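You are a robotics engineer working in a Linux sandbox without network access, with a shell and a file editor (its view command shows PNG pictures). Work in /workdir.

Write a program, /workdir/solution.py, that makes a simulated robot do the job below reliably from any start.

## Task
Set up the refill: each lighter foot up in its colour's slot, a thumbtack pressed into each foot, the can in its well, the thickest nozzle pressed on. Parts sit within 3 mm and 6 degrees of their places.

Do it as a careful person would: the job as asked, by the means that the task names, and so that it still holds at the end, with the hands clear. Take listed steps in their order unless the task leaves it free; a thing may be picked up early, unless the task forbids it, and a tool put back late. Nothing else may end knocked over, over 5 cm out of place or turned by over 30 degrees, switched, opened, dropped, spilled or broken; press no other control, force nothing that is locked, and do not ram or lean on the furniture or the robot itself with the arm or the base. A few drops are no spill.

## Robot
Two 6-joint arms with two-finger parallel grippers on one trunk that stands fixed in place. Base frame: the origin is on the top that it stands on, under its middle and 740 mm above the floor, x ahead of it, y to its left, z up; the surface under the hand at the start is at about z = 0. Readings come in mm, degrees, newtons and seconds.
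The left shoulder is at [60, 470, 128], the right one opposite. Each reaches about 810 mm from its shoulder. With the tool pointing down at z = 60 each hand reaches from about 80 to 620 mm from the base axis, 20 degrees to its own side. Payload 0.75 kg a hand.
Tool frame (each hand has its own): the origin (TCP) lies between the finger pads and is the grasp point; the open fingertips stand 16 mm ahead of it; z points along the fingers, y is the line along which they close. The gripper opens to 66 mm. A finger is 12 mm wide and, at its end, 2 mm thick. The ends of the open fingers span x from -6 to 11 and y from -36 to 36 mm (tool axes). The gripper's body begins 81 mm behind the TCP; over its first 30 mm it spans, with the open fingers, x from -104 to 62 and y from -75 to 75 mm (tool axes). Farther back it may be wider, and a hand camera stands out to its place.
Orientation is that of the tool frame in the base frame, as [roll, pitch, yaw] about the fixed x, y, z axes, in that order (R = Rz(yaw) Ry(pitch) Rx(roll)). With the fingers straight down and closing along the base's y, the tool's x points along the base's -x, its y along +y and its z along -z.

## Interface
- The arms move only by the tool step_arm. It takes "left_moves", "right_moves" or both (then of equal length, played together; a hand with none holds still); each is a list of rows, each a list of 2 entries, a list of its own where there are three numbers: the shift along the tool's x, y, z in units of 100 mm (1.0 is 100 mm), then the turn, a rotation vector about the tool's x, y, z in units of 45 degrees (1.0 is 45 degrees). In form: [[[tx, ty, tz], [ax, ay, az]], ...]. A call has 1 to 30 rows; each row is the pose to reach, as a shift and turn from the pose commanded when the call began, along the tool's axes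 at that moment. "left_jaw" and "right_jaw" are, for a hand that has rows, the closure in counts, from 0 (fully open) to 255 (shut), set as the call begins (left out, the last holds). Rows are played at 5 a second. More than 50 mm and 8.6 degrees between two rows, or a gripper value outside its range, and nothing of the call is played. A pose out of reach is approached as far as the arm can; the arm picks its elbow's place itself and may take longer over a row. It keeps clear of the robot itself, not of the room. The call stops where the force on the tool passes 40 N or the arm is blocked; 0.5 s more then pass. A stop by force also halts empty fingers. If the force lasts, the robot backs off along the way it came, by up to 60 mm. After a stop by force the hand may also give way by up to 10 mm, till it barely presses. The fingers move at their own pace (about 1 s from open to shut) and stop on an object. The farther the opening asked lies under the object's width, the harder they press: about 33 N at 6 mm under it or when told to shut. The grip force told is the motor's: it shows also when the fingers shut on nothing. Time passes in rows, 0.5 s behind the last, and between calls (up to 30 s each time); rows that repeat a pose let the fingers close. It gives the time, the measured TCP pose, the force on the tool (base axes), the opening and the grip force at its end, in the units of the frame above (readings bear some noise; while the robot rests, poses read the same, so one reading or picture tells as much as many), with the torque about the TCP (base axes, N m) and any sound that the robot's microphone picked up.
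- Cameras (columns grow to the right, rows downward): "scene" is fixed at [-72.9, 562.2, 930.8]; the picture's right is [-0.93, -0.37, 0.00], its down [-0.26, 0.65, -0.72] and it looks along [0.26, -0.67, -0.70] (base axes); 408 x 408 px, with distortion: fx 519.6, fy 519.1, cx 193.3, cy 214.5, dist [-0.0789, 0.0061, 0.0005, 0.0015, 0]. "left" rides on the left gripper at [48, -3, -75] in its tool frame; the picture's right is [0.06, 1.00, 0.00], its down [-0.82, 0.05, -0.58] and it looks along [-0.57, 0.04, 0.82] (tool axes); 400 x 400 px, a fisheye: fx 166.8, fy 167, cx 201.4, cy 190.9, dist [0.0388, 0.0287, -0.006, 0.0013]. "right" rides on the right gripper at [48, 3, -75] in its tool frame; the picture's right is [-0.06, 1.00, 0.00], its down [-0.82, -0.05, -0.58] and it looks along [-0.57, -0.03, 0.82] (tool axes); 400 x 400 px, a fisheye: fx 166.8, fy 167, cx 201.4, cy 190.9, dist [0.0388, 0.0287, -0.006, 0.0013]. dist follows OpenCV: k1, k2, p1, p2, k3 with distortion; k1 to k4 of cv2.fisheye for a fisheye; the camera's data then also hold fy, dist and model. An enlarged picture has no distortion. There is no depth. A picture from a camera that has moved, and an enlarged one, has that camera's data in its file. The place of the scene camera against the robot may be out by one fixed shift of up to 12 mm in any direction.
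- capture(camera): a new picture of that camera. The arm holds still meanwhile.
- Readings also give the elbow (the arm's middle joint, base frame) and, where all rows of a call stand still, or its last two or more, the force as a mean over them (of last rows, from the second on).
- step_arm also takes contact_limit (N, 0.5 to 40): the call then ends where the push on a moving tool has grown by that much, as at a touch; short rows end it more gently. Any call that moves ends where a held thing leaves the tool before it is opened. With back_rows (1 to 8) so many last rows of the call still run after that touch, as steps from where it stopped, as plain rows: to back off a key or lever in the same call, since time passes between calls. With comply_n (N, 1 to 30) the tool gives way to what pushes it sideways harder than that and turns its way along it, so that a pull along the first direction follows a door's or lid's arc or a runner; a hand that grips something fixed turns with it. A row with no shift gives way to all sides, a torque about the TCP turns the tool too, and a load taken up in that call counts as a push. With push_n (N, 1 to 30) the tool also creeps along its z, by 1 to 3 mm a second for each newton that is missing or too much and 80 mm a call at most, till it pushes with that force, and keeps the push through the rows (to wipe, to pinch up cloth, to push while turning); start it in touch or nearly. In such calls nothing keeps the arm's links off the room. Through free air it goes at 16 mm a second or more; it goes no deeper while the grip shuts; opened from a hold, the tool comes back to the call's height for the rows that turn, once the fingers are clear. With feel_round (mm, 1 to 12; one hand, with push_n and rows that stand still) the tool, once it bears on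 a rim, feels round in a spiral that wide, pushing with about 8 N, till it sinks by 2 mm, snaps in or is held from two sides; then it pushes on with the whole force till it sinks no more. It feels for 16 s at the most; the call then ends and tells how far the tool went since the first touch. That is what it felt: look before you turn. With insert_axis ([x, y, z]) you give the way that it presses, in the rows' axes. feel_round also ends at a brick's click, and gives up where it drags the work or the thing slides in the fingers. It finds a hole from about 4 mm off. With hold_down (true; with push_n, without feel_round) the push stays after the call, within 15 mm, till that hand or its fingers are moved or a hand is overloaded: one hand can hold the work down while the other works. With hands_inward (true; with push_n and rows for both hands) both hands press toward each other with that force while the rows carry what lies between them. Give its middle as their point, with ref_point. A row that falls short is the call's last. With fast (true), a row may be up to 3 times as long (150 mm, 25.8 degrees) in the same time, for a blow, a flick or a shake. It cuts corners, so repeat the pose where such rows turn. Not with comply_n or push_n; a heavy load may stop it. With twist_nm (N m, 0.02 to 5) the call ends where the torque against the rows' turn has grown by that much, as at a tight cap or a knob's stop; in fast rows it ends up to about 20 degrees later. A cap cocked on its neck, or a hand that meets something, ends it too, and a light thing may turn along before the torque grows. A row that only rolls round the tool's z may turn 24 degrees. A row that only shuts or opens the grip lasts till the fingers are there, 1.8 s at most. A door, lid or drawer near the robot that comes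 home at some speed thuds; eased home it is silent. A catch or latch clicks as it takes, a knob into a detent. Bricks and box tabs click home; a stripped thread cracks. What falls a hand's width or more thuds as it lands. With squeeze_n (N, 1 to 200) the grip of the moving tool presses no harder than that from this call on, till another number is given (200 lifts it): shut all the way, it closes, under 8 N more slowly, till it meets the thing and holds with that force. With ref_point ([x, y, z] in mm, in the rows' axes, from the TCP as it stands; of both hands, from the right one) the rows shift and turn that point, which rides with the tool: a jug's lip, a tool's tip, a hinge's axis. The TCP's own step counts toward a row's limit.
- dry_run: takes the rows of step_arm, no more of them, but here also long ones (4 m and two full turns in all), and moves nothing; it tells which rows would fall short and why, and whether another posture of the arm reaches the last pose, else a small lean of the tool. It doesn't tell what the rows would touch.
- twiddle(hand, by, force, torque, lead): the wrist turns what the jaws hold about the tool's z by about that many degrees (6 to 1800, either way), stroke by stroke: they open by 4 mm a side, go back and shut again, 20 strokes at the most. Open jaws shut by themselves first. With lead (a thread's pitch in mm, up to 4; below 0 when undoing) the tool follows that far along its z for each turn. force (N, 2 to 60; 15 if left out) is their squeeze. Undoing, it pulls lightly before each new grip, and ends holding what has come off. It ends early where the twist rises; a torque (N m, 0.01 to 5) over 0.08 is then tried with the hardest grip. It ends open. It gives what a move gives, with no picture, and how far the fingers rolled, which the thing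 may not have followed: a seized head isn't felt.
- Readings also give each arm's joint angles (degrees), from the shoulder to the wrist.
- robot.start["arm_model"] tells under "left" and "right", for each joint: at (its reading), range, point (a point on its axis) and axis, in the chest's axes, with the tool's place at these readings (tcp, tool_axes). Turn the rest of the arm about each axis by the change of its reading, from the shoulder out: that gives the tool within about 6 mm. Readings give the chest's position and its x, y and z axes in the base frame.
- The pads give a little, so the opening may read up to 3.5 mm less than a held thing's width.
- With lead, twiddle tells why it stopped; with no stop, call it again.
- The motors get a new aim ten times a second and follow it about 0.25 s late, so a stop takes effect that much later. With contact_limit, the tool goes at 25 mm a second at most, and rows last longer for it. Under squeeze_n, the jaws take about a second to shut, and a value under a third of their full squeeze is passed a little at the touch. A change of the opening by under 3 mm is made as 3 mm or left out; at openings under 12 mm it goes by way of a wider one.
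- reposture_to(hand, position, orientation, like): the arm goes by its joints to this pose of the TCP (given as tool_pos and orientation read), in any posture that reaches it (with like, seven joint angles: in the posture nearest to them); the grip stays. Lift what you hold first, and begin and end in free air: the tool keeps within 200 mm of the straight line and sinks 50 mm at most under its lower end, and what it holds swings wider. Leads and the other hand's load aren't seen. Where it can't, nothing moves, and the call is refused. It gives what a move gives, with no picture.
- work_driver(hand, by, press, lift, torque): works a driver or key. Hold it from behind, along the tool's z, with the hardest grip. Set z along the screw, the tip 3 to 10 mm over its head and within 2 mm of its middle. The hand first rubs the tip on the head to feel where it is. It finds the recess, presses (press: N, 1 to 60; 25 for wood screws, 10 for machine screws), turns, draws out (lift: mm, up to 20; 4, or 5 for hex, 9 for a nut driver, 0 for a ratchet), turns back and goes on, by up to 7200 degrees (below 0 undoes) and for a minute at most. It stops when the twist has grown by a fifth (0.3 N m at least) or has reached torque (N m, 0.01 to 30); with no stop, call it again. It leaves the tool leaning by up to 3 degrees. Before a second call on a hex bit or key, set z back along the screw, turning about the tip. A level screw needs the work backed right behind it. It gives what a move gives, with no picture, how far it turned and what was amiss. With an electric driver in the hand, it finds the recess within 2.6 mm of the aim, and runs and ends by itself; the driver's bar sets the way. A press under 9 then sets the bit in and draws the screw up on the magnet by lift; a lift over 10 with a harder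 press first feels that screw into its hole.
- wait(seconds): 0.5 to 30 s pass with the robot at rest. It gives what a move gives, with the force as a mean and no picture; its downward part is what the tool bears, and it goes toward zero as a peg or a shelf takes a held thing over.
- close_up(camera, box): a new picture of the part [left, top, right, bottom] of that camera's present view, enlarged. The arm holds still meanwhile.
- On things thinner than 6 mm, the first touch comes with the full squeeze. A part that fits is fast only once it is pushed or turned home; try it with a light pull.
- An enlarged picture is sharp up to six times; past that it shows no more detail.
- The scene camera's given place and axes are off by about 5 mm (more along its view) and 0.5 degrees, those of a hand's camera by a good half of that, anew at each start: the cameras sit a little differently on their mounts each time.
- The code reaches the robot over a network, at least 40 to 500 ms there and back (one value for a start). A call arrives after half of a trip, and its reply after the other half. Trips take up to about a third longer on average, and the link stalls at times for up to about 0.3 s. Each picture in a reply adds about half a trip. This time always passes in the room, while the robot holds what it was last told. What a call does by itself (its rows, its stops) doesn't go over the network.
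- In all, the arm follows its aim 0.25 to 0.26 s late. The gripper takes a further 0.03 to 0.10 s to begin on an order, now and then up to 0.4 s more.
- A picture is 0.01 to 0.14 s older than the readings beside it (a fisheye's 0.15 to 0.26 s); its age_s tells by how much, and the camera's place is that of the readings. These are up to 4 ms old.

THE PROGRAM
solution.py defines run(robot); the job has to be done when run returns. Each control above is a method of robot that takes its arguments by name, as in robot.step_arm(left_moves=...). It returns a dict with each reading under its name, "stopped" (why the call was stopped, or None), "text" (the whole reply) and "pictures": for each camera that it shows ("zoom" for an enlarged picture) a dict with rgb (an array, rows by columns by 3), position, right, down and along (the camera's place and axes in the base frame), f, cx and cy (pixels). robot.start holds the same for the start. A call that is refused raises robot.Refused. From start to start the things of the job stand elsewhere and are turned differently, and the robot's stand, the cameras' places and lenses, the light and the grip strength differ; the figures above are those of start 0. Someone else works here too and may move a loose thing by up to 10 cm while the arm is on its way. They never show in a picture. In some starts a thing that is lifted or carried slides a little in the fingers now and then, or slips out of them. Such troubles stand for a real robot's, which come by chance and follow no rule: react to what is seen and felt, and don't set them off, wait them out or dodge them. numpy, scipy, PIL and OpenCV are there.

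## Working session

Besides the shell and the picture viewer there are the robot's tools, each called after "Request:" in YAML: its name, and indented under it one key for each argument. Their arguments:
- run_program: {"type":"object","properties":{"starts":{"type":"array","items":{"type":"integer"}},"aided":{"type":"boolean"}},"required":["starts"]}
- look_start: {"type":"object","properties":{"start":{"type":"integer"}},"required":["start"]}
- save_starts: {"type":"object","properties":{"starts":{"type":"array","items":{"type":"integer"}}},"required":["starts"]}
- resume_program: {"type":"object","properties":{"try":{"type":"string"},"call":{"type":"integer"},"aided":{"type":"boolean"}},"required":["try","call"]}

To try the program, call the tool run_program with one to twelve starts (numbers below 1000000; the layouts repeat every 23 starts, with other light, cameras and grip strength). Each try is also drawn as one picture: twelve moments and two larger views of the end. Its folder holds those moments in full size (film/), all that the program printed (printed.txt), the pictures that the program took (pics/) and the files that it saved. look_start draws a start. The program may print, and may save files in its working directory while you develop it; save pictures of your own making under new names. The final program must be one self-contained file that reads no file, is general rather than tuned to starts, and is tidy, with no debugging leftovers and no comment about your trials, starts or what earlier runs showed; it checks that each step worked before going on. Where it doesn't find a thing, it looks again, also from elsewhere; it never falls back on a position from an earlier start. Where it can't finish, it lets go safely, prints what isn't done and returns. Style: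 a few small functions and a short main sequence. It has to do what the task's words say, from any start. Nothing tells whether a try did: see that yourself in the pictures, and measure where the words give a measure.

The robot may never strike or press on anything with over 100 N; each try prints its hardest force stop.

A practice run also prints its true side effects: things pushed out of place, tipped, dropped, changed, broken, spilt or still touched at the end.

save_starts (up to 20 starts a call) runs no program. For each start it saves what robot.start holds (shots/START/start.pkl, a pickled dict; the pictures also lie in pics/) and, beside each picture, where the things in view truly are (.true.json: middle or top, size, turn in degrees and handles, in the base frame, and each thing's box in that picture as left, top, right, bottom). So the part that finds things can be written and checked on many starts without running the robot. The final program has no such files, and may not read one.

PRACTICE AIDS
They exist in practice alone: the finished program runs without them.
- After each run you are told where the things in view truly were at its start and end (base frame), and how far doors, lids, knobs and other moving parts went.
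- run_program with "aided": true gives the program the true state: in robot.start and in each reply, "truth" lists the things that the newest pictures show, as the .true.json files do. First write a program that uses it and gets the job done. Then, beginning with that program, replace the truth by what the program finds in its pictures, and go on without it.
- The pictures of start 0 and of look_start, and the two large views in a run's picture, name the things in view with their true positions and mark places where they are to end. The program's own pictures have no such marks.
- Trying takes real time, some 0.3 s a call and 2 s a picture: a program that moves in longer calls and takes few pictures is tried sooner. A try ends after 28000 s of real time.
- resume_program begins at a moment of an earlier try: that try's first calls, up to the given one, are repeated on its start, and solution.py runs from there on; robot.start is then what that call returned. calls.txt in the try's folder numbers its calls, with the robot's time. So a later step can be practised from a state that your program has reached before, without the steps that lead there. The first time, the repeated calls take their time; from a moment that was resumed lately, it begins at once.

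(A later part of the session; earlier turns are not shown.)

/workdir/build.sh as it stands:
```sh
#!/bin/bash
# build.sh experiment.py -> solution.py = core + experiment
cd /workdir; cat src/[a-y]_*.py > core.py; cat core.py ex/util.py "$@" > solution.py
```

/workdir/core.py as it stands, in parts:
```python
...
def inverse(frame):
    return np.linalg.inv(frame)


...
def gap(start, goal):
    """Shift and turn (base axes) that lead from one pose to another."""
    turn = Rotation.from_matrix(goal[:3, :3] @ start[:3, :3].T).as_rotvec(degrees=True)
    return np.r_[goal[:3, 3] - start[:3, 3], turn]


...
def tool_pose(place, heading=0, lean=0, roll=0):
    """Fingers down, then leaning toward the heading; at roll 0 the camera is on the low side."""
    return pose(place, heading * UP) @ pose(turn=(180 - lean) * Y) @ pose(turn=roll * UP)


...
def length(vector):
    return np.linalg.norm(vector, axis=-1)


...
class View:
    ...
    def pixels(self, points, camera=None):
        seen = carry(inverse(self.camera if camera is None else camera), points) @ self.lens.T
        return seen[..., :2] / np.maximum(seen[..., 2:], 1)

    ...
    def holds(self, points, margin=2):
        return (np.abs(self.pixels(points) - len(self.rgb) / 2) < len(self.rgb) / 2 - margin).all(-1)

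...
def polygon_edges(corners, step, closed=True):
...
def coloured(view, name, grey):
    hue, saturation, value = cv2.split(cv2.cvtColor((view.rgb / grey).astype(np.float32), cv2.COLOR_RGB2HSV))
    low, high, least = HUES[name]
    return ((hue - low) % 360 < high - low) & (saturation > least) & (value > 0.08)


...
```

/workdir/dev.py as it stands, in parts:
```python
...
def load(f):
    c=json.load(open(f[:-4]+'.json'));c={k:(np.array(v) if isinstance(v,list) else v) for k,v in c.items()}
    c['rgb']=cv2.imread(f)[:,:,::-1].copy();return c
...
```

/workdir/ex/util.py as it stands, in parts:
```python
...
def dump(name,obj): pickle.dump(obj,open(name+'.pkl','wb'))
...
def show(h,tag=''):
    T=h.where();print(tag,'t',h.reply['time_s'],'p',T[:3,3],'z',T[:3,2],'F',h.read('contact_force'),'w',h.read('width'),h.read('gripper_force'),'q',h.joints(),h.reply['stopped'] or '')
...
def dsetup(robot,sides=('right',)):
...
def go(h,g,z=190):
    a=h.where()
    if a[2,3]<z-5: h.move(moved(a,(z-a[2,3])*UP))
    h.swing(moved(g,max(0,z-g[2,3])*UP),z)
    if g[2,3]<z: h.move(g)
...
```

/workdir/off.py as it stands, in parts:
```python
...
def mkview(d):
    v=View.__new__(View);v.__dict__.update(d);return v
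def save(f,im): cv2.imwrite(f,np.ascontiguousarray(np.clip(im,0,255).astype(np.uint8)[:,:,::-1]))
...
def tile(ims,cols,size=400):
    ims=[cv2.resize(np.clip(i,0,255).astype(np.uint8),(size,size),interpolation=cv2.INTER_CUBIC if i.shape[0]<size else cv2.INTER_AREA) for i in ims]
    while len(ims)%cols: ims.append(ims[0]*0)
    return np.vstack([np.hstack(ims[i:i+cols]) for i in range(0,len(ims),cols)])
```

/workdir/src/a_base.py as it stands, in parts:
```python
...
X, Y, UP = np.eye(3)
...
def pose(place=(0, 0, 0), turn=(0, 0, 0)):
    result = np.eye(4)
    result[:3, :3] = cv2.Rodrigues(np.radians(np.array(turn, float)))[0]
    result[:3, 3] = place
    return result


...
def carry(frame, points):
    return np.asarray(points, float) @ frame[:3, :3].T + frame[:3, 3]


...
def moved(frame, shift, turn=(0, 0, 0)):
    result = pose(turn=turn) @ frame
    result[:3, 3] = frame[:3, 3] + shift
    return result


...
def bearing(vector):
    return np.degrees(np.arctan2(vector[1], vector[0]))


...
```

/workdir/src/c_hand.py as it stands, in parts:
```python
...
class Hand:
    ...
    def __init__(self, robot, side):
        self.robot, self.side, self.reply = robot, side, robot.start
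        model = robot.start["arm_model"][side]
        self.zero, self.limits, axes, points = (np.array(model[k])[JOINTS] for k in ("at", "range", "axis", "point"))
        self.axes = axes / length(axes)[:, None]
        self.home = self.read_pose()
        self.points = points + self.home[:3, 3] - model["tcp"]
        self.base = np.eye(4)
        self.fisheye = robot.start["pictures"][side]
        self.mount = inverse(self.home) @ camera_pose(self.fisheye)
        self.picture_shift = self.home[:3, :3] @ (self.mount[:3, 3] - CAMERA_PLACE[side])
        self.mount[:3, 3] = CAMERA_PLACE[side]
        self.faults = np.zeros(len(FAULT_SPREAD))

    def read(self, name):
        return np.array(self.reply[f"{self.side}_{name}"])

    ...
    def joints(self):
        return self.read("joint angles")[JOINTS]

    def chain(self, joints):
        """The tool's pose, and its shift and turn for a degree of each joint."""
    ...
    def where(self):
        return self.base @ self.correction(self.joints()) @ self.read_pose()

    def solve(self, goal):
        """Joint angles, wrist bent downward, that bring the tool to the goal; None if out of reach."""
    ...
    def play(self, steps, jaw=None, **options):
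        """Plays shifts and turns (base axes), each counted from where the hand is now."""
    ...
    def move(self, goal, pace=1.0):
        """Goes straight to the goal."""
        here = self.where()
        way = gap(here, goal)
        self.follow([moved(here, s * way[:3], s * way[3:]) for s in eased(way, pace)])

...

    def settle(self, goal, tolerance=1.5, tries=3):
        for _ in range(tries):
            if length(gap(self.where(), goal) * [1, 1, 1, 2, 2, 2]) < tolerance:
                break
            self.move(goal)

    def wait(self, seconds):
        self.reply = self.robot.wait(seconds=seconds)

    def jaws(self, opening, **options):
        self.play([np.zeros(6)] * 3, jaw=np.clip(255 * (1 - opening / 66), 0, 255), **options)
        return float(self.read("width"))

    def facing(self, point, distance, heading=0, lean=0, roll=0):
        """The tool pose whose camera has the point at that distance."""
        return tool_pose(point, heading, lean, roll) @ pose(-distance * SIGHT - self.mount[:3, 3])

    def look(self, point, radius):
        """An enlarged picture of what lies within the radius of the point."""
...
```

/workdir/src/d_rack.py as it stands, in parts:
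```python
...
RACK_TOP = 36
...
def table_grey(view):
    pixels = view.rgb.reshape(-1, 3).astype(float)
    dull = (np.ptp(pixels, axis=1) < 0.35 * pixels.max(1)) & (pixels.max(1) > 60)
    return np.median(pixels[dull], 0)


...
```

View /workdir/tmp/a.png

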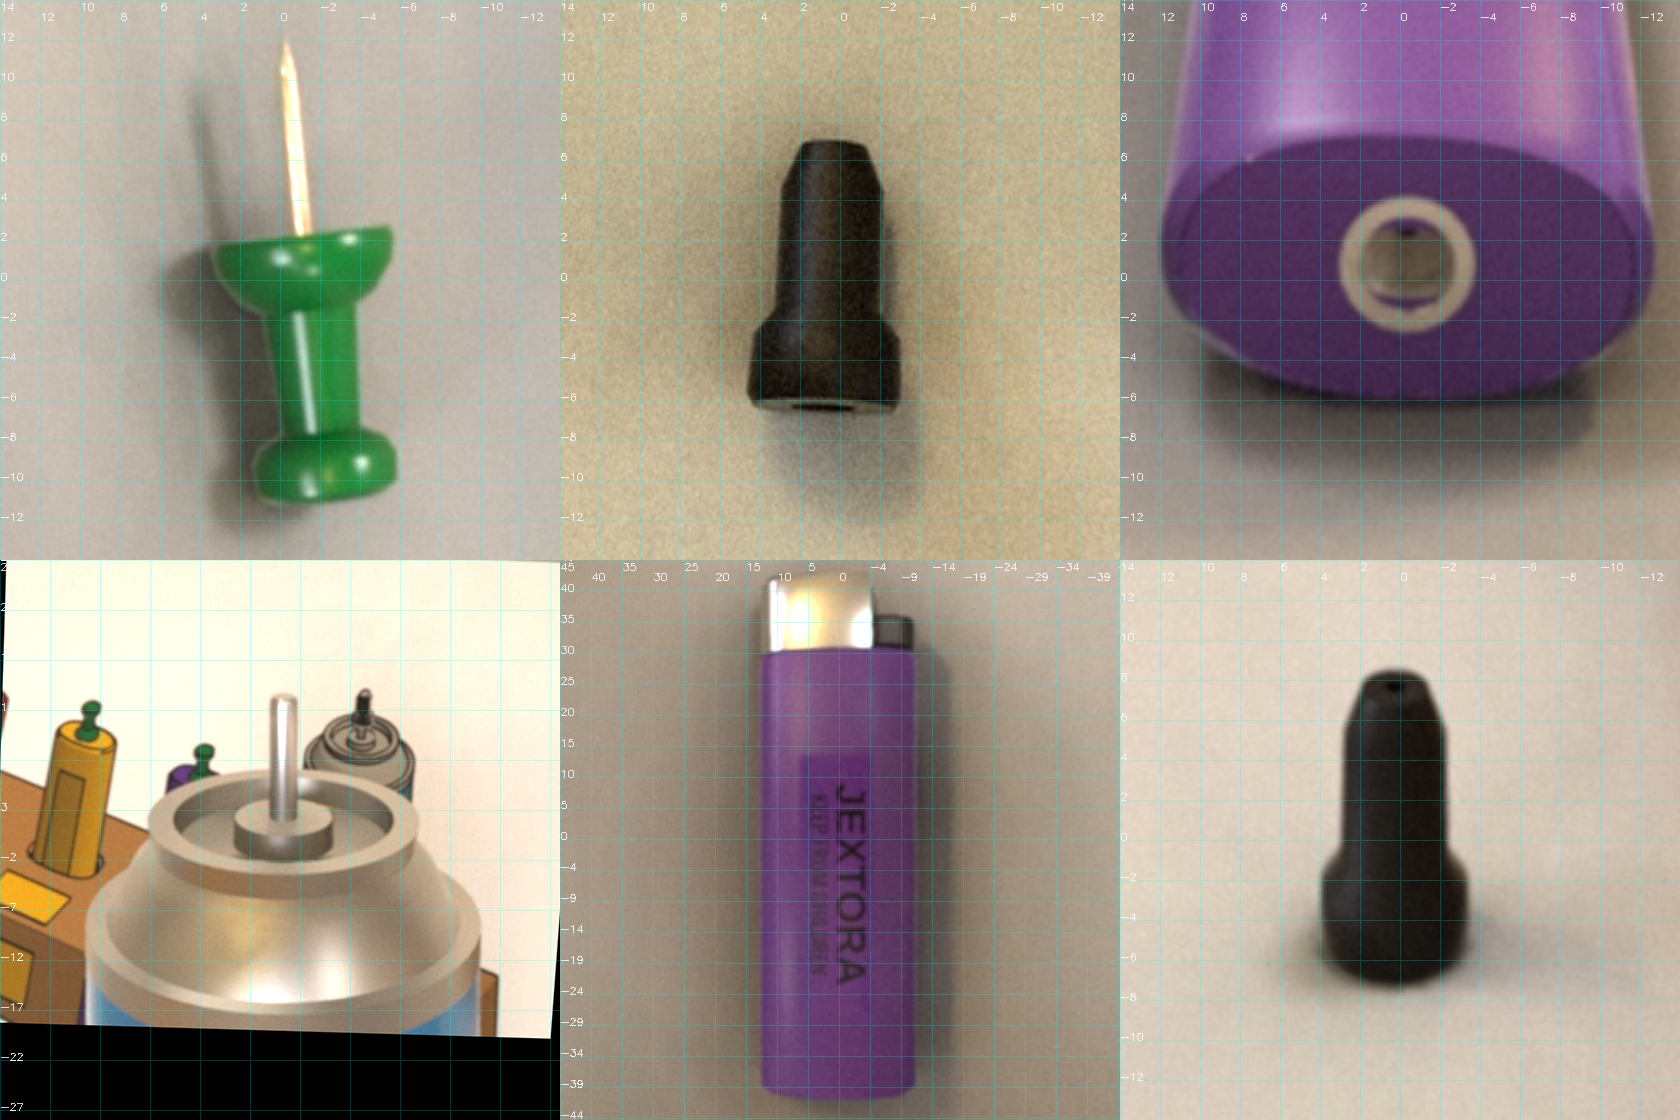

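```bash
cd /workdir && cat > src/e_shape.py <<'E'


# ---------------------------------------------------------------- shapes, and fitting them to pictures
# A shape is a list of convex pieces. A part's z points up once it is in its place.

def turned(*pieces, flat=1.0):
    """A solid of revolution from pieces of (height, radius), flattened along x."""
    angles = np.linspace(0, 2 * np.pi, 32, endpoint=False)
    return [np.concatenate([np.c_[flat * r * np.cos(angles), r * np.sin(angles), np.full(32, z)] for z, r in piece])
            for piece in pieces]


def block(low, high):
    return np.array(list(itertools.product(*zip(low, high))), float)


LIGHTER = turned([(0, 12.0), (-1, 12.4), (-70, 12.4)], flat=0.555)
TACK = turned([(0, 4.45), (0.8, 4.45), (2.3, 3.6), (3.7, 2.3)], [(3.7, 2.3), (9.8, 2)],
              [(9.8, 2), (10.4, 3), (11.4, 3.65), (12.1, 3.65), (12.9, 3.2), (13.1, 1.5)])
NOZZLE = turned([(0, 3.7), (0.6, 3.8), (3.2, 3.65), (4.6, 2.65)], [(4.6, 2.65), (10.8, 2.55), (13, 1.7)])
CAN = turned([(2, 19.3), (113, 19.3)])
CAN_TOP = turned([(113, 19.7), (117, 19.7), (127, 13.4)])
RACK = [block((-36, -115, 0), (36, 115, RACK_TOP)), block((-125, -125, 0), (-95, 125, 14))]


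def fingers(opening):
    """The two fingers in the tool frame."""
    finger = np.array([(x, y, z) for z, xs, ys in ((16.7, (-1.2, 8.9), (0, 1.4)), (-25, (-21, 20), (3.8, 23)),
                                                   (-50, (-28, 28), (6, 28))) for x in xs for y in ys])
    return [(finger + opening / 2 * Y) * [1, side, 1] for side in (1, -1)]


def painted(view, pieces, grow=0):
    image = np.zeros(view.rgb.shape[:2], np.uint8)
    for piece in pieces:
        hull = cv2.convexHull((view.pixels(piece).clip(-3e4, 3e4) * 16).astype(np.int32))
        cv2.fillConvexPoly(image, hull, 1, shift=4)
    return cv2.dilate(image, np.ones((2 * grow + 1,) * 2)) > 0


def rim_points(view, shape, frame, hidden):
    """Points of the shape that lie on its outline in this view."""
    points = []
    for piece in shape:
        hull = cv2.convexHull(view.pixels(carry(frame, piece)).astype(np.float32), returnPoints=False)[:, 0]
        pairs = polygon_edges(piece[hull], np.ptp(piece, axis=0).max() / 30)
        points.append(pairs[:, 0])
    points = np.concatenate(points)
    points = points[view.holds(carry(frame, points), 4)]
    inner = cv2.erode(painted(view, [carry(frame, piece) for piece in shape]).astype(np.uint8), np.ones((5, 5))) > 0
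    column, row = view.pixels(carry(frame, points)).round().astype(int).T
    return points[~(inner | hidden)[row, column]]


def fit_shape(views, masks, shape, frame, spread, covers=()):
    """Moves the shape onto the masks, by about the spread at most and heedless of what the covers hide.
    Gives its pose and how well it then agrees with them (0 to 1)."""
    fields = [cv2.distanceTransform((~m).astype(np.uint8), cv2.DIST_L2, 5) - cv2.distanceTransform(m.astype(np.uint8), cv2.DIST_L2, 5)
              for m in masks]
    hidden = [painted(view, covers, 3) for view in views]
    values, spread = np.zeros(6), np.maximum(spread, 1e-3)

    def placed(v):
        return moved(frame, v[:3], v[3:])
    for slack in (12, 6, 3, 1.5, 1):
        rims = [rim_points(view, shape, placed(values), h) for view, h in zip(views, hidden)]

        def misses(v):
            return np.concatenate([map_coordinates(field, view.pixels(carry(placed(v), rim)).T[::-1], order=1, mode="nearest")
                                   for view, field, rim in zip(views, fields, rims)] + [2 * v / spread])
        values = least_squares(misses, values, x_scale=spread, loss="cauchy", f_scale=slack, max_nfev=12).x
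    shared = joint = 0
    for view, mask, h in zip(views, masks, hidden):
        pieces = [carry(placed(values), piece) for piece in shape]
        inside, near = painted(view, pieces), painted(view, pieces, 12)
        shared += np.sum(inside & mask & ~h)
        joint += np.sum((inside | mask & near) & ~h)
    return placed(values), shared / max(joint, 1)


def filled(mask):
    """The mask without specks and without the holes that highlights leave."""
    mask = cv2.morphologyEx(mask.astype(np.uint8), cv2.MORPH_OPEN, np.ones((2, 2)), anchor=(0, 0))
    return binary_fill_holes(mask)


def mask_of(view, colour, grey):
    if colour != "black":
        return filled(coloured(view, colour, grey))
    value = cv2.GaussianBlur((view.rgb / grey).max(2), (0, 0), 0.8)
    return filled(value < 0.45 * np.median(value))


def lying(place, heading, dip=0):
    """A part on its side, with its lower end toward the heading and raised by dip."""
    return pose(place, heading * UP) @ pose(turn=-(90 + dip) * Y) @ pose(turn=180 * UP)
E
sed -i 's/^from scipy.ndimage import .*/from scipy.ndimage import binary_fill_holes, gaussian_filter1d, map_coordinates/' src/a_base.py
sed -i 's/cv2.MORPH_OPEN, np.ones((2, 2)), anchor=(0, 0))/cv2.MORPH_OPEN, np.ones((3, 3)))/' src/e_shape.py
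./build.sh ex/none.py; cat >> off.py <<'E'
def drawn(v,shape,frame,covers=(),gain=1.3):
    im=np.clip(v.rgb*gain,0,255).astype(np.uint8).copy()
    h=painted(v,covers,3)
    cv2.drawContours(im,cv2.findContours(h.astype(np.uint8),0,1)[0],-1,(0,120,255),1)
    for p in v.pixels(carry(frame,rim_points(v,shape,frame,h))): cv2.circle(im,tuple((p*16).astype(int)),12,(255,0,255),-1,16,4)
    return im
E
python3 - <<'E'
from off import *
import time
print(lying((0,0,0),90).round(2))
L=pickle.load(open('runs/013_start2/log.pkl','rb'))+pickle.load(open('runs/013_start11/log.pkl','rb'))
ims=[]
for i in (0,1,2,3,4,5,6,13,14,15,16):
    n,p,d=L[i];v=mkview(d);grey=table_grey(v)
    if n=='tack': shape,col,G=TACK,'green',[lying(p*[1,1,0]+[0,0,4.45],h,4)@pose(2*UP*-1) for h in(67,247)]
    elif n=='lighter': shape,col,G=LIGHTER,'purple',[lying(p,110)@pose(40*UP)]
    elif i<6: shape,col,G=NOZZLE,'black',[pose(p*[1,1,0])]
    else: shape,col,G=NOZZLE,'black',[lying(p,h,11)@pose(-6*UP) for h in(146,-34)]
    m=mask_of(v,col,grey);t=time.time()
    R=[fit_shape([v],[m],shape,g,np.array([10,10,0,0,0,30])) for g in G];F,sc=max(R,key=lambda r:r[1])
    print(n,p,F[:3,3],bearing(-F[:3,2]).round(1),[round(r[1],2) for r in R],round(time.time()-t,2));ims.append(drawn(v,shape,F))
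save('tmp/a.png',tile(ims,6,300))
E
```

```text
[[-0.  1. -0.  0.]
 [-0. -0. -1.  0.]
 [-1. -0.  0.  0.]
 [ 0.  0.  0.  1.]]
tack [-201   45    4] [-200.07   46.92    4.59] 83.3 [np.float64(0.92), np.float64(0.43)] 0.05
tack [-201   45    4] [-199.34   46.81    4.59] 82.6 [np.float64(0.94), np.float64(0.47)] 0.05
tack [-201   45    4] [-200.57   47.3     4.59] 84.0 [np.float64(0.93), np.float64(0.42)] 0.05
nozzle [-153    5    6] [-152.53    4.68    0.  ] 89.4 [np.float64(0.93)] 0.02
nozzle [-153    5    6] [-152.88    5.33   -0.  ] 19.0 [np.float64(0.93)] 0.02
nozzle [-153    5    6] [-153.24    5.93   -0.  ] 153.9 [np.float64(0.92)] 0.02
lighter [ -50 -262    7] [ -36.57 -299.74    7.  ] 110.1 [np.float64(0.97)] 0.02
nozzle [-168 -115    3] [-163.52 -118.98    4.14] -36.4 [np.float64(0.7), np.float64(0.93)] 0.05
nozzle [-168 -115    3] [-162.9  -118.02    4.14] -34.1 [np.float64(0.75), np.float64(0.79)] 0.05
nozzle [-168 -115    3] [-164.51 -119.14    4.14] -36.3 [np.float64(0.58), np.float64(0.88)] 0.05
nozzle [-168 -115    3] [-163.53 -119.16    4.14] -36.1 [np.float64(0.65), np.float64(0.95)] 0.04
```

View /workdir/tmp/a.png

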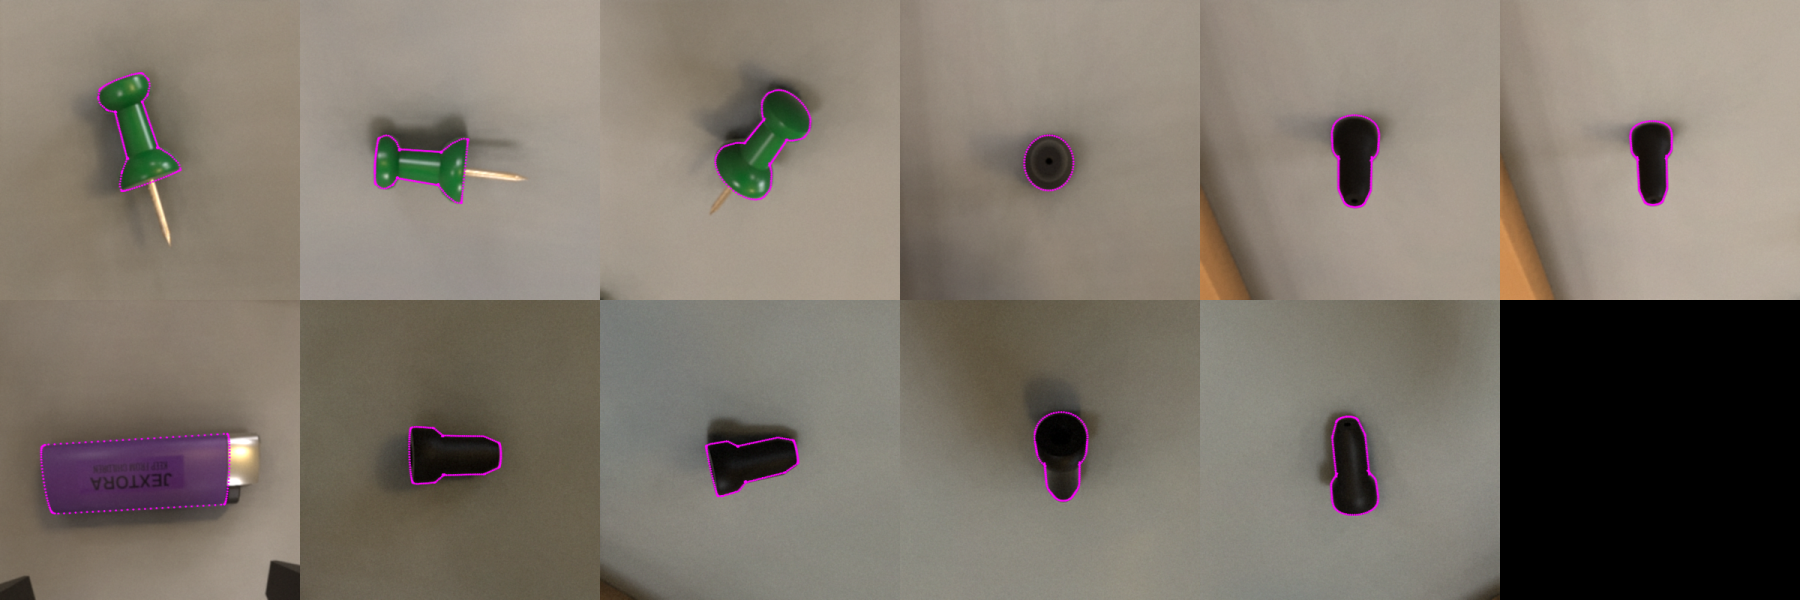

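```bash
cd /workdir && python3 - <<'E'
s=open('src/c_hand.py').read()
a=s.index('    def settle');b=s.index('    def wait')
s=s[:a]+'''    def close_in(self, goal, tolerance, tip=(0, 0, 0), tries=5):
        """Comes down to the goal again and again, every joint moving one way so that its friction is the same
        each time, till the tip (tool frame) is within the tolerance of its place."""
        rates = self.chain(self.joints())[1]
        back = -rates @ (np.copysign(PLAY, np.linalg.solve(rates, np.r_[-UP, 0, 0, 0]))) + np.r_[4 * UP, 0, 0, 0]
        for _ in range(tries):
            way = gap(self.where(), goal)
            self.play([way + back * share for share in (0.5, 1, 1, *np.linspace(0.9, 0, 10))])
            miss = carry(goal, tip) - carry(self.where(), tip)
            self.log.append(miss.round(1))
            if length(miss * [1, 1, 0.5]) < tolerance:
                break

'''+s[b:]
s=s.replace("SIGHT =","PLAY = np.array([0.75, 1.8, 1.05, 1.5, 1.5, 1.8])  # enough to take up each joint's friction\nSIGHT =")
s=s.replace("        self.base = np.eye(4)\n","        self.base = np.eye(4)\n        self.log = []\n")
open('src/c_hand.py','w').write(s)
E
cat >> ex/util.py <<'E'
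O=np.array([355,-165,0])
def truth(robot,name,cam='scene'):
    r=robot.capture(camera=cam)
    return [(np.array(t['centre'])-O,t['yaw'],t['tilt']) for t in r.get('truth',[]) if name in t['name'] and 'centre' in t]
SHOTS=[]
def note(tag,v,shape=None,frame=None,covers=()):
    im=np.clip(v.rgb*1.25,0,255).astype(np.uint8).copy()
    if shape is not None:
        h=painted(v,covers,3)
        cv2.drawContours(im,cv2.findContours(h.astype(np.uint8),0,1)[0],-1,(0,120,255),1)
        for p in v.pixels(carry(frame,rim_points(v,shape,frame,h))): cv2.circle(im,tuple((p*16).astype(int)),12,(255,0,255),-1,16,4)
    if v.camera[2,1]>0: im=im[::-1,::-1].copy()
    cv2.putText(im,tag,(4,18),0,.6,(255,255,0),2);SHOTS.append(im)
def sheet(cols=5,size=320,name='sheet'):
    ims=[cv2.resize(i,(size,size),interpolation=cv2.INTER_AREA) for i in SHOTS]
    if not ims: return
    while len(ims)%cols: ims.append(ims[0]*0)
    save(name,np.vstack([np.hstack(ims[i:i+cols]) for i in range(0,len(ims),cols)]))
def ang(F): return np.degrees(np.arcsin(F[:2,2]))
PAD=np.array([3.8,0,12])
def grasp_at(point,heading,lean,roll,pad=PAD):
    return tool_pose(point,heading,lean,roll)@pose(-pad)
def hf(h): return [carry(h.where(),f) for f in fingers(float(h.read('width')))]
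def low_grasp(point,heading,lean,roll):
    "pad over the point with the lowest corner on the table"
    g=tool_pose(point,heading,lean,roll);R=g[:3,:3]
    c=min(([-1.2,0,16.7],[8.9,0,16.7]),key=lambda c:(R@c)[2]);h=point[2]
    hd=np.array([np.cos(np.radians(heading)),np.sin(np.radians(heading)),0])
    # middle of the pad's chord at the part's height
    P=np.array([[-1.2,0,16.7],[8.9,0,16.7],[20,0,-25],[-21,0,-25]])@R.T;P-=(R@c)
    xs=[(a+(b-a)*(h-a[2])/(b[2]-a[2]))@hd for a,b in zip(P,np.roll(P,-1,0)) if (a[2]-h)*(b[2]-h)<0]
    g[:3,3]=point*[1,1,0]-R@c-hd*np.mean(xs)
    return g
def xpick(h,shape,col,guesses,grip_z,opening,lean=40,dist=150,rad=18,squeeze=None):
    F=guesses[0];mid=carry(F,grip_z*UP);hd=bearing(-F[:3,2])
    h.jaws(66);go(h,h.facing(mid,dist,hd,lean,180));h.wait(1)
    v=h.look(carry(F,np.mean(np.vstack(shape),0)),rad);grey=table_grey(v);m=mask_of(v,col,grey)
    F,sc=max((fit_shape([v],[m],shape,g,np.array([10,10,0,0,0,30]),hf(h)) for g in guesses),key=lambda r:r[1]);note('pre %.2f'%sc,v,shape,F,hf(h))
    g=low_grasp(carry(F,grip_z*UP),bearing(-F[:3,2]),lean,180)
    h.jaws(opening);h.move(moved(g,15*UP));h.log=[];h.close_in(moved(g,4*UP),.8)
    h.move(moved(g,-.5*UP),.3);print('down',h.log,gap(g,h.where()));show(h)
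    v=h.look(carry(F,grip_z*UP),rad*1.2);note('down',v)
    h.jaws(0,**({'squeeze_n':squeeze} if squeeze else {}));show(h,'shut');held=inverse(h.where())@moved(F,gap(g,h.where())[:3]@g[:3,1]*g[:3,1])
    h.move(moved(h.where(),30*UP));show(h,'up')
    return held,grey
def watch(l,point,dist=200):
    for d in (dist,dist+30,dist+60):
        g=l.facing(point,d,-90,53,0)
        if l.solve(g) is not None: break
    if length(l.where()[:3,3]-g[:3,3])>150: go(l,g)
    else: l.move(g)
    l.wait(1)
def both(h,l,shape,col,F,rad,grey,spread,tag,at=None,covers=()):
    at=carry(F,np.mean(np.vstack(shape),0)) if at is None else at
    V=[x.look(at,rad) for x in(h,l)];C=hf(h)+list(covers)
    F2,sc=fit_shape(V,[mask_of(v,col,table_grey(v) if grey is None else grey) for v in V],shape,F,np.array(spread),C)
    for v in V: note('%s %.2f'%(tag,sc),v,shape,F2,C)
    print(tag,'moved',gap(F,F2),'score',round(sc,2),'at',F2[:3,3],ang(F2));return F2
E
cat > ex/e3.py <<'E'
def run(robot):
    try: main(robot)
    finally: sheet()
def main(robot):
    h,l=dsetup(robot,('right','left'))
    held,grey=xpick(h,LIGHTER,'purple',[lying(np.array([305,-427,6.9])-O,110)@pose(40*UP)],-16,42,dist=190,rad=50)
    seat=pose((6,-10,83));tip=carry(held,-81*UP)
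    go(h,moved(seat,55*UP)@inverse(held));watch(l,np.array([6,-10,80]),230);h.wait(.5)
    F=both(h,l,LIGHTER,'purple',h.where()@held,55,grey,[4,2,4,3,8,5],'held');held=inverse(h.where())@F;tip=carry(held,-81*UP)
    h.log=[];h.close_in(moved(seat,37*UP)@inverse(held),.7,tip);print(h.log)
    for z in (28,18,8,2,0):
        h.move(moved(seat,z*UP)@inverse(held),.4);show(h,z);print(carry(h.where(),tip))
    h.jaws(45);show(h);h.move(h.where()@pose(-45*UP));h.wait(1)
    F=both(h,l,LIGHTER,'purple',seat,40,grey,[4,2,4,3,3,5],'seated',np.array([6,-10,60]),RACK);print(truth(robot,'lighter'))
    seat=pose(F[:3,3])
    held,grey=xpick(h,TACK,'green',[lying(np.array([154,-120,4.45])-O,83,4)@pose(-2*UP)],7.5,22)
    go(h,moved(seat,25*UP)@inverse(held));h.wait(1)
    F=both(h,l,TACK,'green',h.where()@held,22,grey,[3,2,3,5,15,0],'held');held=inverse(h.where())@F;tip=carry(held,-9.7*UP)
    h.log=[];h.close_in(moved(seat,11.5*UP)@inverse(held),.5,tip);print(h.log)
    F=both(h,l,TACK,'green',h.where()@held,16,grey,[3,2,3,5,15,0],'over',seat[:3,3]+8*UP)
    dump('state',(seat,held))
    for z in (8,5,2,0,-2):
        h.move(moved(seat,z*UP)@inverse(held),.3);show(h,z);print(carry(h.where(),tip))
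        if z in(5,-2): both(h,l,TACK,'green',h.where()@held,16,grey,[3,2,3,5,15,0],'z%d'%z,seat[:3,3]+8*UP)
    h.jaws(30);h.move(h.where()@pose(-30*UP));h.wait(1)
    both(h,l,TACK,'green',seat,16,grey,[3,3,5,10,10,0],'end');print(truth(robot,'tack'))
E
./build.sh ex/e3.py
```

```text
(no output)
```

Request:
run_program:
  starts: [2]
  aided: true

```text
start 2: the program ran to its end; ended at 213 s after 110 calls; force stops 0; side effects: none; picture: runs/014_start2/film.png
truly, at the start (base frame, mm): empty lighter middle [216.0, -395.0, 7.0], turned 11.0 degrees; empty lighter middle [305.0, -427.0, 7.0], turned 20.0 degrees; empty lighter middle [419.0, -375.0, 7.0], turned -32.0 degrees; small gas can middle [435.0, -221.0, 70.0], turned 153.0 degrees; thumbtack middle [170.0, -65.0, 4.0], turned -38.0 degrees; thumbtack middle [154.0, -120.0, 4.0], turned -23.0 degrees; thick adapter nozzle middle [202.0, -160.0, 6.0], turned 63.0 degrees; burner tube middle [335.0, 295.0, 104.0], turned -90.0 degrees; wind shield middle [335.0, 295.0, 109.0], turned -90.0 degrees; scrap tray middle [265.0, 455.0, 9.0], turned -90.0 degrees; bench burner middle [335.0, 295.0, 38.0], turned -90.0 degrees; burner leaflet middle [614.0, 325.0, 133.0], turned -90.0 degrees; thin adapter nozzle middle [245.0, -270.0, 20.0], turned -90.0 degrees; middling adapter nozzle middle [245.0, -190.0, 20.0], turned -90.0 degrees; sooty jet middle [295.0, 165.0, 21.0], turned -90.0 degrees; new jet middle [255.0, 165.0, 21.0], turned -90.0 degrees
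truly, at the end (base frame, mm): empty lighter middle [216.0, -395.0, 7.0], turned 11.0 degrees; empty lighter middle [361.0, -175.0, 47.0], turned 90.0 degrees; empty lighter middle [419.0, -375.0, 7.0], turned -32.0 degrees; small gas can middle [435.0, -221.0, 70.0], turned 153.0 degrees; thumbtack middle [170.0, -65.0, 4.0], turned -38.0 degrees; thumbtack middle [468.0, -291.0, 4.0], turned -6.0 degrees; thumbtack middle [361.0, -175.0, 89.0], turned 162.0 degrees; refill leaflet middle [606.0, -186.0, 133.0], turned -87.0 degrees; new jet middle [255.0, 165.0, 21.0], turned -90.0 degrees; burner tube middle [335.0, 295.0, 104.0], turned -90.0 degrees; wind shield middle [335.0, 295.0, 109.0], turned -90.0 degrees; bench burner middle [335.0, 295.0, 38.0], turned -90.0 degrees
truly, parts that move: light switch rocker turns from -7 (shut) to 7 (open) degrees: 7 at the start, 7 to 7 on the way, 7 at the end
3.9 28.7 q [ 63.    9.4 124.7 -69.   46.2 120.5] 
[  5.88 -10.01   5.31]
0 t 137.3 p [-0.01 -9.11 75.63] z [ 0.77  0.01 -0.64] F [-3.6 -3.7 17.1] w 23.9 28.6 q [ 63.1   9.6 124.8 -69.8  46.2 120.9] 
[ 7.18 -9.45  5.48]
 t 138.9 p [-3.99 -9.   66.24] z [ 0.76  0.   -0.65] F [0.5 1.1 3.2] w 45.0 0.1 q [ 63.3  10.6 125.  -69.2  45.7 121.8] 
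seated moved [ 0.06 -0.01  4.03 -0.52  2.52  1.79] score 0.93 at [  6.06 -10.01  87.03] [2.51 0.56]
[(array([-139., -230.,    7.]), 11.0, 90), (array([  6., -10.,  47.]), 96.0, 0), (array([  64., -210.,    7.]), -32.0, 90)]
down [array([-2.9, -4.8, -5.6]), array([ 0.6, -0.3,  0.3])] [-0.93  0.04  0.74  0.2  -0.08 -0.09]
 t 167.5 p [-202.61   32.08   14.31] z [ 0.08  0.64 -0.76] F [-2.8 -6.9 11.6] w 22.3 0.0 q [ 68.3   1.5 148.2 138.6  12.9  36.2] 
shut t 169.2 p [-201.48   31.4    14.44] z [ 0.07  0.64 -0.76] F [-0.8 -4.4  7.5] w 7.8 28.6 q [ 67.7   1.5 148.1 135.4  13.1  39.1] 
up t 170.4 p [-203.2    26.73   31.89] z [ 0.06  0.62 -0.79] F [ 0.3  0.8 -2. ] w 7.8 29.6 q [ 67.5  -3.3 147.1  98.5   9.9  76.4] 
held moved [-0.13 -0.15 -2.86 -0.8  -1.52 -0.  ] score 0.86 at [  6.72  -2.84 113.57] [-1.74  0.57]
[array([ 2.6, -3.6, -1. ]), array([ 0. , -0.6,  0. ]), array([0.8, 0.8, 1.5]), array([0.1, 0.2, 1. ]), array([-0.4, -0.5, -1.8])]
over moved [ 0.36  0.04  0.33  0.11 -0.22  0.  ] score 0.92 at [  6.81  -9.53 100.68] [-0.19 -0.2 ]
8 t 201.8 p [ -3.27  -9.42 113.77] z [ 0.79  0.   -0.61] F [-0.2  1.3  4.4] w 5.9 29.1 q [ 64.3   4.7 123.5 -66.5  50.2 116.2] 
[ 7.08 -9.43 85.77]
5 t 202.9 p [ -3.49 -10.03 113.1 ] z [ 0.8   0.01 -0.61] F [-0.2  1.   7.7] w 5.9 29.0 q [ 64.4   4.8 123.8 -67.3  50.1 117.3] 
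[ 7.03 -9.92 85.17]
z5 moved [ 0.05  0.04 -0.39  0.29  2.97 -0.  ] score 0.89 at [ 7.   -9.89 94.48] [ 2.55 -0.32]
2 t 204.5 p [ -3.26  -9.61 111.26] z [ 0.8   0.01 -0.6 ] F [-0.6  0.1 10.4] w 5.9 29.6 q [ 64.4   5.1 124.  -67.8  49.8 118.1] 
[ 7.31 -9.4  83.35]
0 t 205.6 p [ -3.03  -8.68 109.63] z [ 0.8   0.02 -0.6 ] F [-0.6 -0.5 16. ] w 5.9 28.9 q [ 64.4   5.2 124.2 -68.4  49.4 118.5] 
[ 7.58 -8.36 81.74]
-2 t 206.6 p [ -4.88  -8.05 105.4 ] z [ 0.79  0.02 -0.61] F [-0.2  0.7 16.2] w 5.9 28.8 q [ 64.5   5.7 124.4 -68.3  49.1 119.2] 
[ 5.49 -7.65 77.42]
z-2 moved [-0.3  -0.88  0.26 -3.54  0.76 -0.  ] score 0.91 at [ 5.17 -8.61 87.38] [0.64 3.08]
end moved [-0.63 -0.14  0.37 -0.31 -0.24 -0.  ] score 0.91 at [  5.43 -10.15  87.4 ] [-0.24  0.31]
[(array([-185.,  100.,    4.]), -38.0, 94), (array([  6., -10.,  89.]), 162.0, 1)]
```

```bash
cd /workdir && head -22 runs/014_start2/printed.txt | cut -c1-220
```

```text
cal left 5 [ 0.04 -0.    0.54 -0.56  3.26 -3.5  -0.    0.07 -0.33 -0.03 -0.25 -0.   -1.4   2.68  1.08  0.01  0.33  0.  ]
down [array([ 1.2, -2.4, -0.6]), array([-0.5,  1.1, -0.1]), array([-0.4, -1.2,  2.1]), array([ 2.3,  0.7, -0.8]), array([-2.3,  0.1,  0.3])] [-0.22  1.35  0.46  0.33 -0.1   0.52]
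 t 94.7 p [ -40.12 -288.51   14.03] z [-0.22  0.61 -0.76] F [ 0.4 -1.5  5.2] w 42.2 0.4 q [-20.6  14.6 127.3  34.8  69.9  33.3] 
shut t 96.6 p [ -42.05 -289.13   13.83] z [-0.23  0.61 -0.76] F [-3.6 -1.7  8.5] w 23.9 29.0 q [-20.9  14.6 127.5  34.8  70.1  33.5] 
up t 97.9 p [ -44.69 -288.12   36.34] z [-0.24  0.61 -0.76] F [-0.1  0.  -5.8] w 23.9 29.0 q [-20.8  11.1 127.   33.9  74.1  36.6] 
held moved [-0.15 -0.09 -0.62 -0.31  0.43 -0.29] score 0.93 at [  1.4    0.75 134.73] [0.39 0.03]
[array([ 3. , -2.6, -2. ]), array([ 0.4, -0.9, -0.5]), array([-0.3,  1. ,  0.5]), array([0.4, 0. , 0.4])]
28 t 132.5 p [ -0.83  -9.04 100.74] z [ 0.76  0.01 -0.65] F [-0.4  1.8  2.7] w 23.6 28.6 q [ 63.    6.  123.2 -64.7  47.6 114.3] 
[ 5.75 -8.9  30.53]
18 t 133.8 p [ 2.25 -8.34 98.39] z [ 0.78  0.01 -0.63] F [-3.6 -3.7 14.9] w 23.9 28.7 q [ 62.9   6.8 123.5 -67.3  47.5 116.6] 
[10.26 -8.18 28.33]
8 t 135.0 p [ -0.81 -10.45  75.72] z [ 0.76 -0.   -0.65] F [2.6 0.3 7.3] w 23.9 28.8 q [ 63.    9.4 124.7 -68.7  46.4 120.9] 
[  5.73 -10.31   5.5 ]
2 t 136.2 p [-0.73 -9.78 75.52] z [ 0.76  0.   -0.64] F [-0.6 -0.2 10.6] w 23.9 28.7 q [ 63.    9.4 124.7 -69.   46.2 120.5] 
[  5.88 -10.01   5.31]
0 t 137.3 p [-0.01 -9.11 75.63] z [ 0.77  0.01 -0.64] F [-3.6 -3.7 17.1] w 23.9 28.6 q [ 63.1   9.6 124.8 -69.8  46.2 120.9] 
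[ 7.18 -9.45  5.48]
 t 138.9 p [-3.99 -9.   66.24] z [ 0.76  0.   -0.65] F [0.5 1.1 3.2] w 45.0 0.1 q [ 63.3  10.6 125.  -69.2  45.7 121.8] 
seated moved [ 0.06 -0.01  4.03 -0.52  2.52  1.79] score 0.93 at [  6.06 -10.01  87.03] [2.51 0.56]
[(array([-139., -230.,    7.]), 11.0, 90), (array([  6., -10.,  47.]), 96.0, 0), (array([  64., -210.,    7.]), -32.0, 90)]
down [array([-2.9, -4.8, -5.6]), array([ 0.6, -0.3,  0.3])] [-0.93  0.04  0.74  0.2  -0.08 -0.09]
 t 167.5 p [-202.61   32.08   14.31] z [ 0.08  0.64 -0.76] F [-2.8 -6.9 11.6] w 22.3 0.0 q [ 68.3   1.5 148.2 138.6  12.9  36.2] 
```

View /workdir/runs/014_start2/sheet.png

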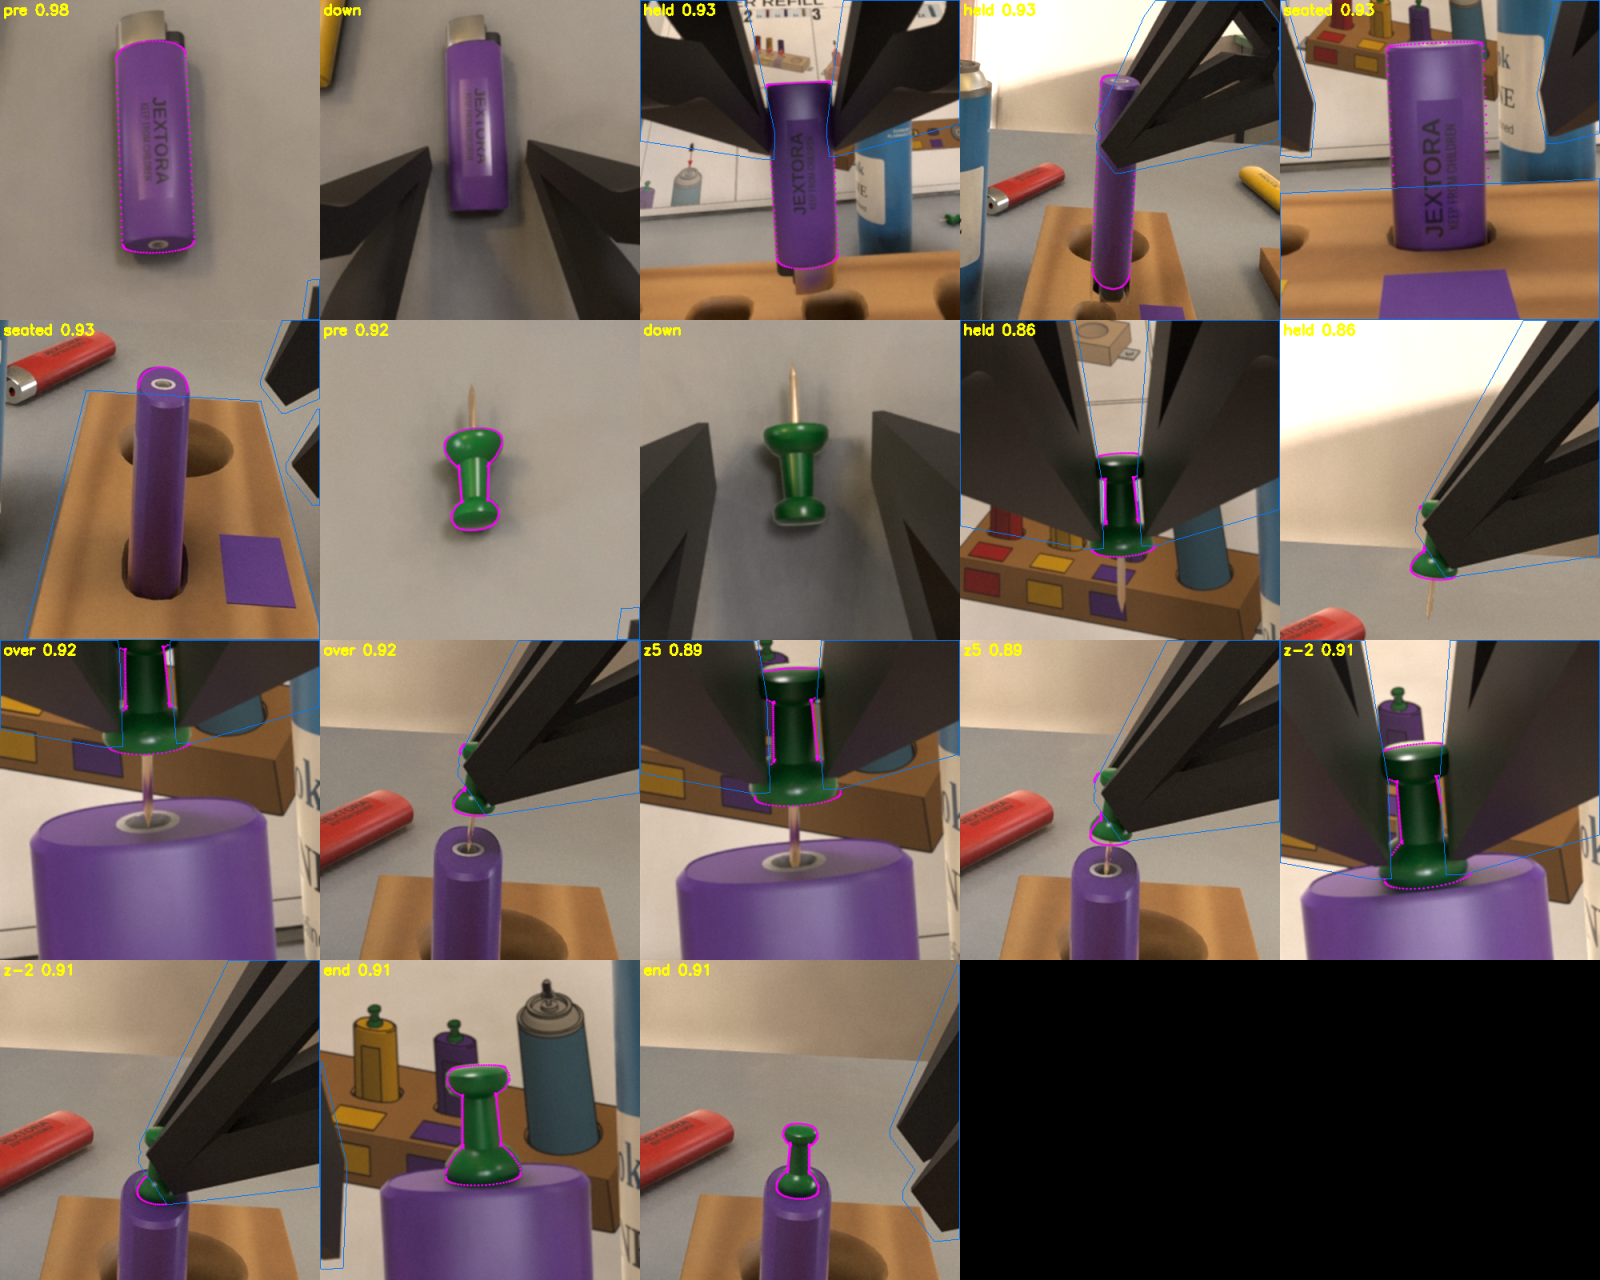

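```bash
cd /workdir && cat > ex/e4.py <<'E'
def run(robot):
    try: main(robot)
    finally: sheet()
def main(robot):
    h,l=dsetup(robot,('right','left'))
    tr={t['name']:np.array(t['centre'])-O for t in robot.start['truth'] if 'centre' in t}
    c=tr['small gas can']*[1,1,0];nz=tr['thick adapter nozzle']
    go(h,h.facing(c+100*UP,190,0,25));h.wait(1);v=h.look(c+70*UP,70);grey=table_grey(v)
    F,sc=fit_shape([v],[mask_of(v,'blue',grey)],CAN,pose(c),np.array([10,10,0,0,0,0]),hf(h)+RACK+[carry(pose(c),p) for p in CAN_TOP]);note('can %.2f'%sc,v,CAN,F);print(F[:3,3],c)
    g=grasp_at(carry(F,103*UP),0,0,0);go(h,moved(g,60*UP));h.move(moved(g,20*UP));h.close_in(g,1,tries=3);h.jaws(0);show(h,'can')
    held=inverse(h.where())@moved(F,gap(g,h.where())[:3]@g[:3,1]*g[:3,1]);h.move(moved(g,70*UP));show(h)
    seat=pose((0,-75,6));h.move(moved(seat,45*UP+20*UP)@inverse(held));h.move(moved(seat,45*UP)@inverse(held));watch(l,np.array([0,-75,110]),260)
    F=both(h,l,CAN,'blue',h.where()@held,65,grey,[3,2,3,3,5,0],'held',covers=[carry(h.where()@held,p) for p in CAN_TOP]);held=inverse(h.where())@F;tip=held[:3,3]
    h.log=[];h.close_in(moved(seat,33*UP)@inverse(held),.7,tip);print(h.log)
    for z in (24,12,3,0):
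        h.move(moved(seat,z*UP)@inverse(held),.4);print(z,carry(h.where(),tip),h.read('contact_force'))
    h.jaws(66);h.move(moved(h.where(),70*UP));print(truth(robot,'can'))
    if nz[2]>5:
        F=pose(nz*[1,1,0]);hd,ro=90,0;G=[F]
    else: hd,ro=-35,180;G=[lying(nz,hd,11)@pose(-6*UP)]
    go(h,h.facing(nz,160,hd,40,ro));h.wait(1);v=h.look(nz,18)
    F,sc=fit_shape([v],[mask_of(v,'black',grey)],NOZZLE,G[0],np.array([10,10,0,0,0,30*(ro>0)]),hf(h));note('pre %.2f'%sc,v,NOZZLE,F)
    g=low_grasp(carry(F,8.5*UP),bearing(-F[:3,2]),40,180) if ro else grasp_at(carry(F,9*UP),hd,42,0,np.array([3.8,0,14]))
    h.jaws(20);h.move(moved(g,20*UP));h.log=[];h.close_in(moved(g,3*UP*(ro>0)),.8)
    if ro: h.move(moved(g,-.5*UP),.3)
    print('down',h.log,gap(g,h.where()));note('down',h.look(nz,18))
    h.jaws(0);show(h,'shut');held=inverse(h.where())@moved(F,gap(g,h.where())[:3]@g[:3,1]*g[:3,1]);h.move(moved(h.where(),30*UP));show(h,'up')
    top=pose((0,-75,146));R=pose(turn=-bearing((top@inverse(held))[:3,2])*UP);top=top@R
    go(h,moved(top,15*UP)@inverse(held));watch(l,top[:3,3],220)
    C=both(h,l,CAN,'blue',seat,30,grey,[3,3,1,1,1,0],'can',np.array([0,-75,115]),covers=[carry(seat,p) for p in CAN_TOP])
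    top=pose(carry(C,140*UP))@R
    F=both(h,l,NOZZLE,'black',h.where()@held,22,grey,[2,1,3,3,10,0],'held',top[:3,3]+8*UP);held=inverse(h.where())@F;tip=held[:3,3]
    h.log=[];h.close_in(moved(top,2*UP)@inverse(held),.5,tip,8);print(h.log)
    both(h,l,NOZZLE,'black',h.where()@held,16,grey,[2,1,3,3,10,0],'over',top[:3,3])
    for z in (-1,-3,-6,-9,-10):
        h.move(moved(top,z*UP)@inverse(held),.3);print(z,carry(h.where(),tip)-top[:3,3],h.read('contact_force'),h.read('width'))
        if z in(-3,): both(h,l,NOZZLE,'black',h.where()@held,16,grey,[2,1,3,3,10,0],'z%d'%z,top[:3,3])
    h.jaws(30);h.move(h.where()@pose(-30*UP));h.wait(1)
    both(h,l,NOZZLE,'black',moved(top,-7*UP),16,grey,[3,3,5,10,10,0],'end');print(truth(robot,'thick'))
E
./build.sh ex/e4.py
```

```text
(no output)
```

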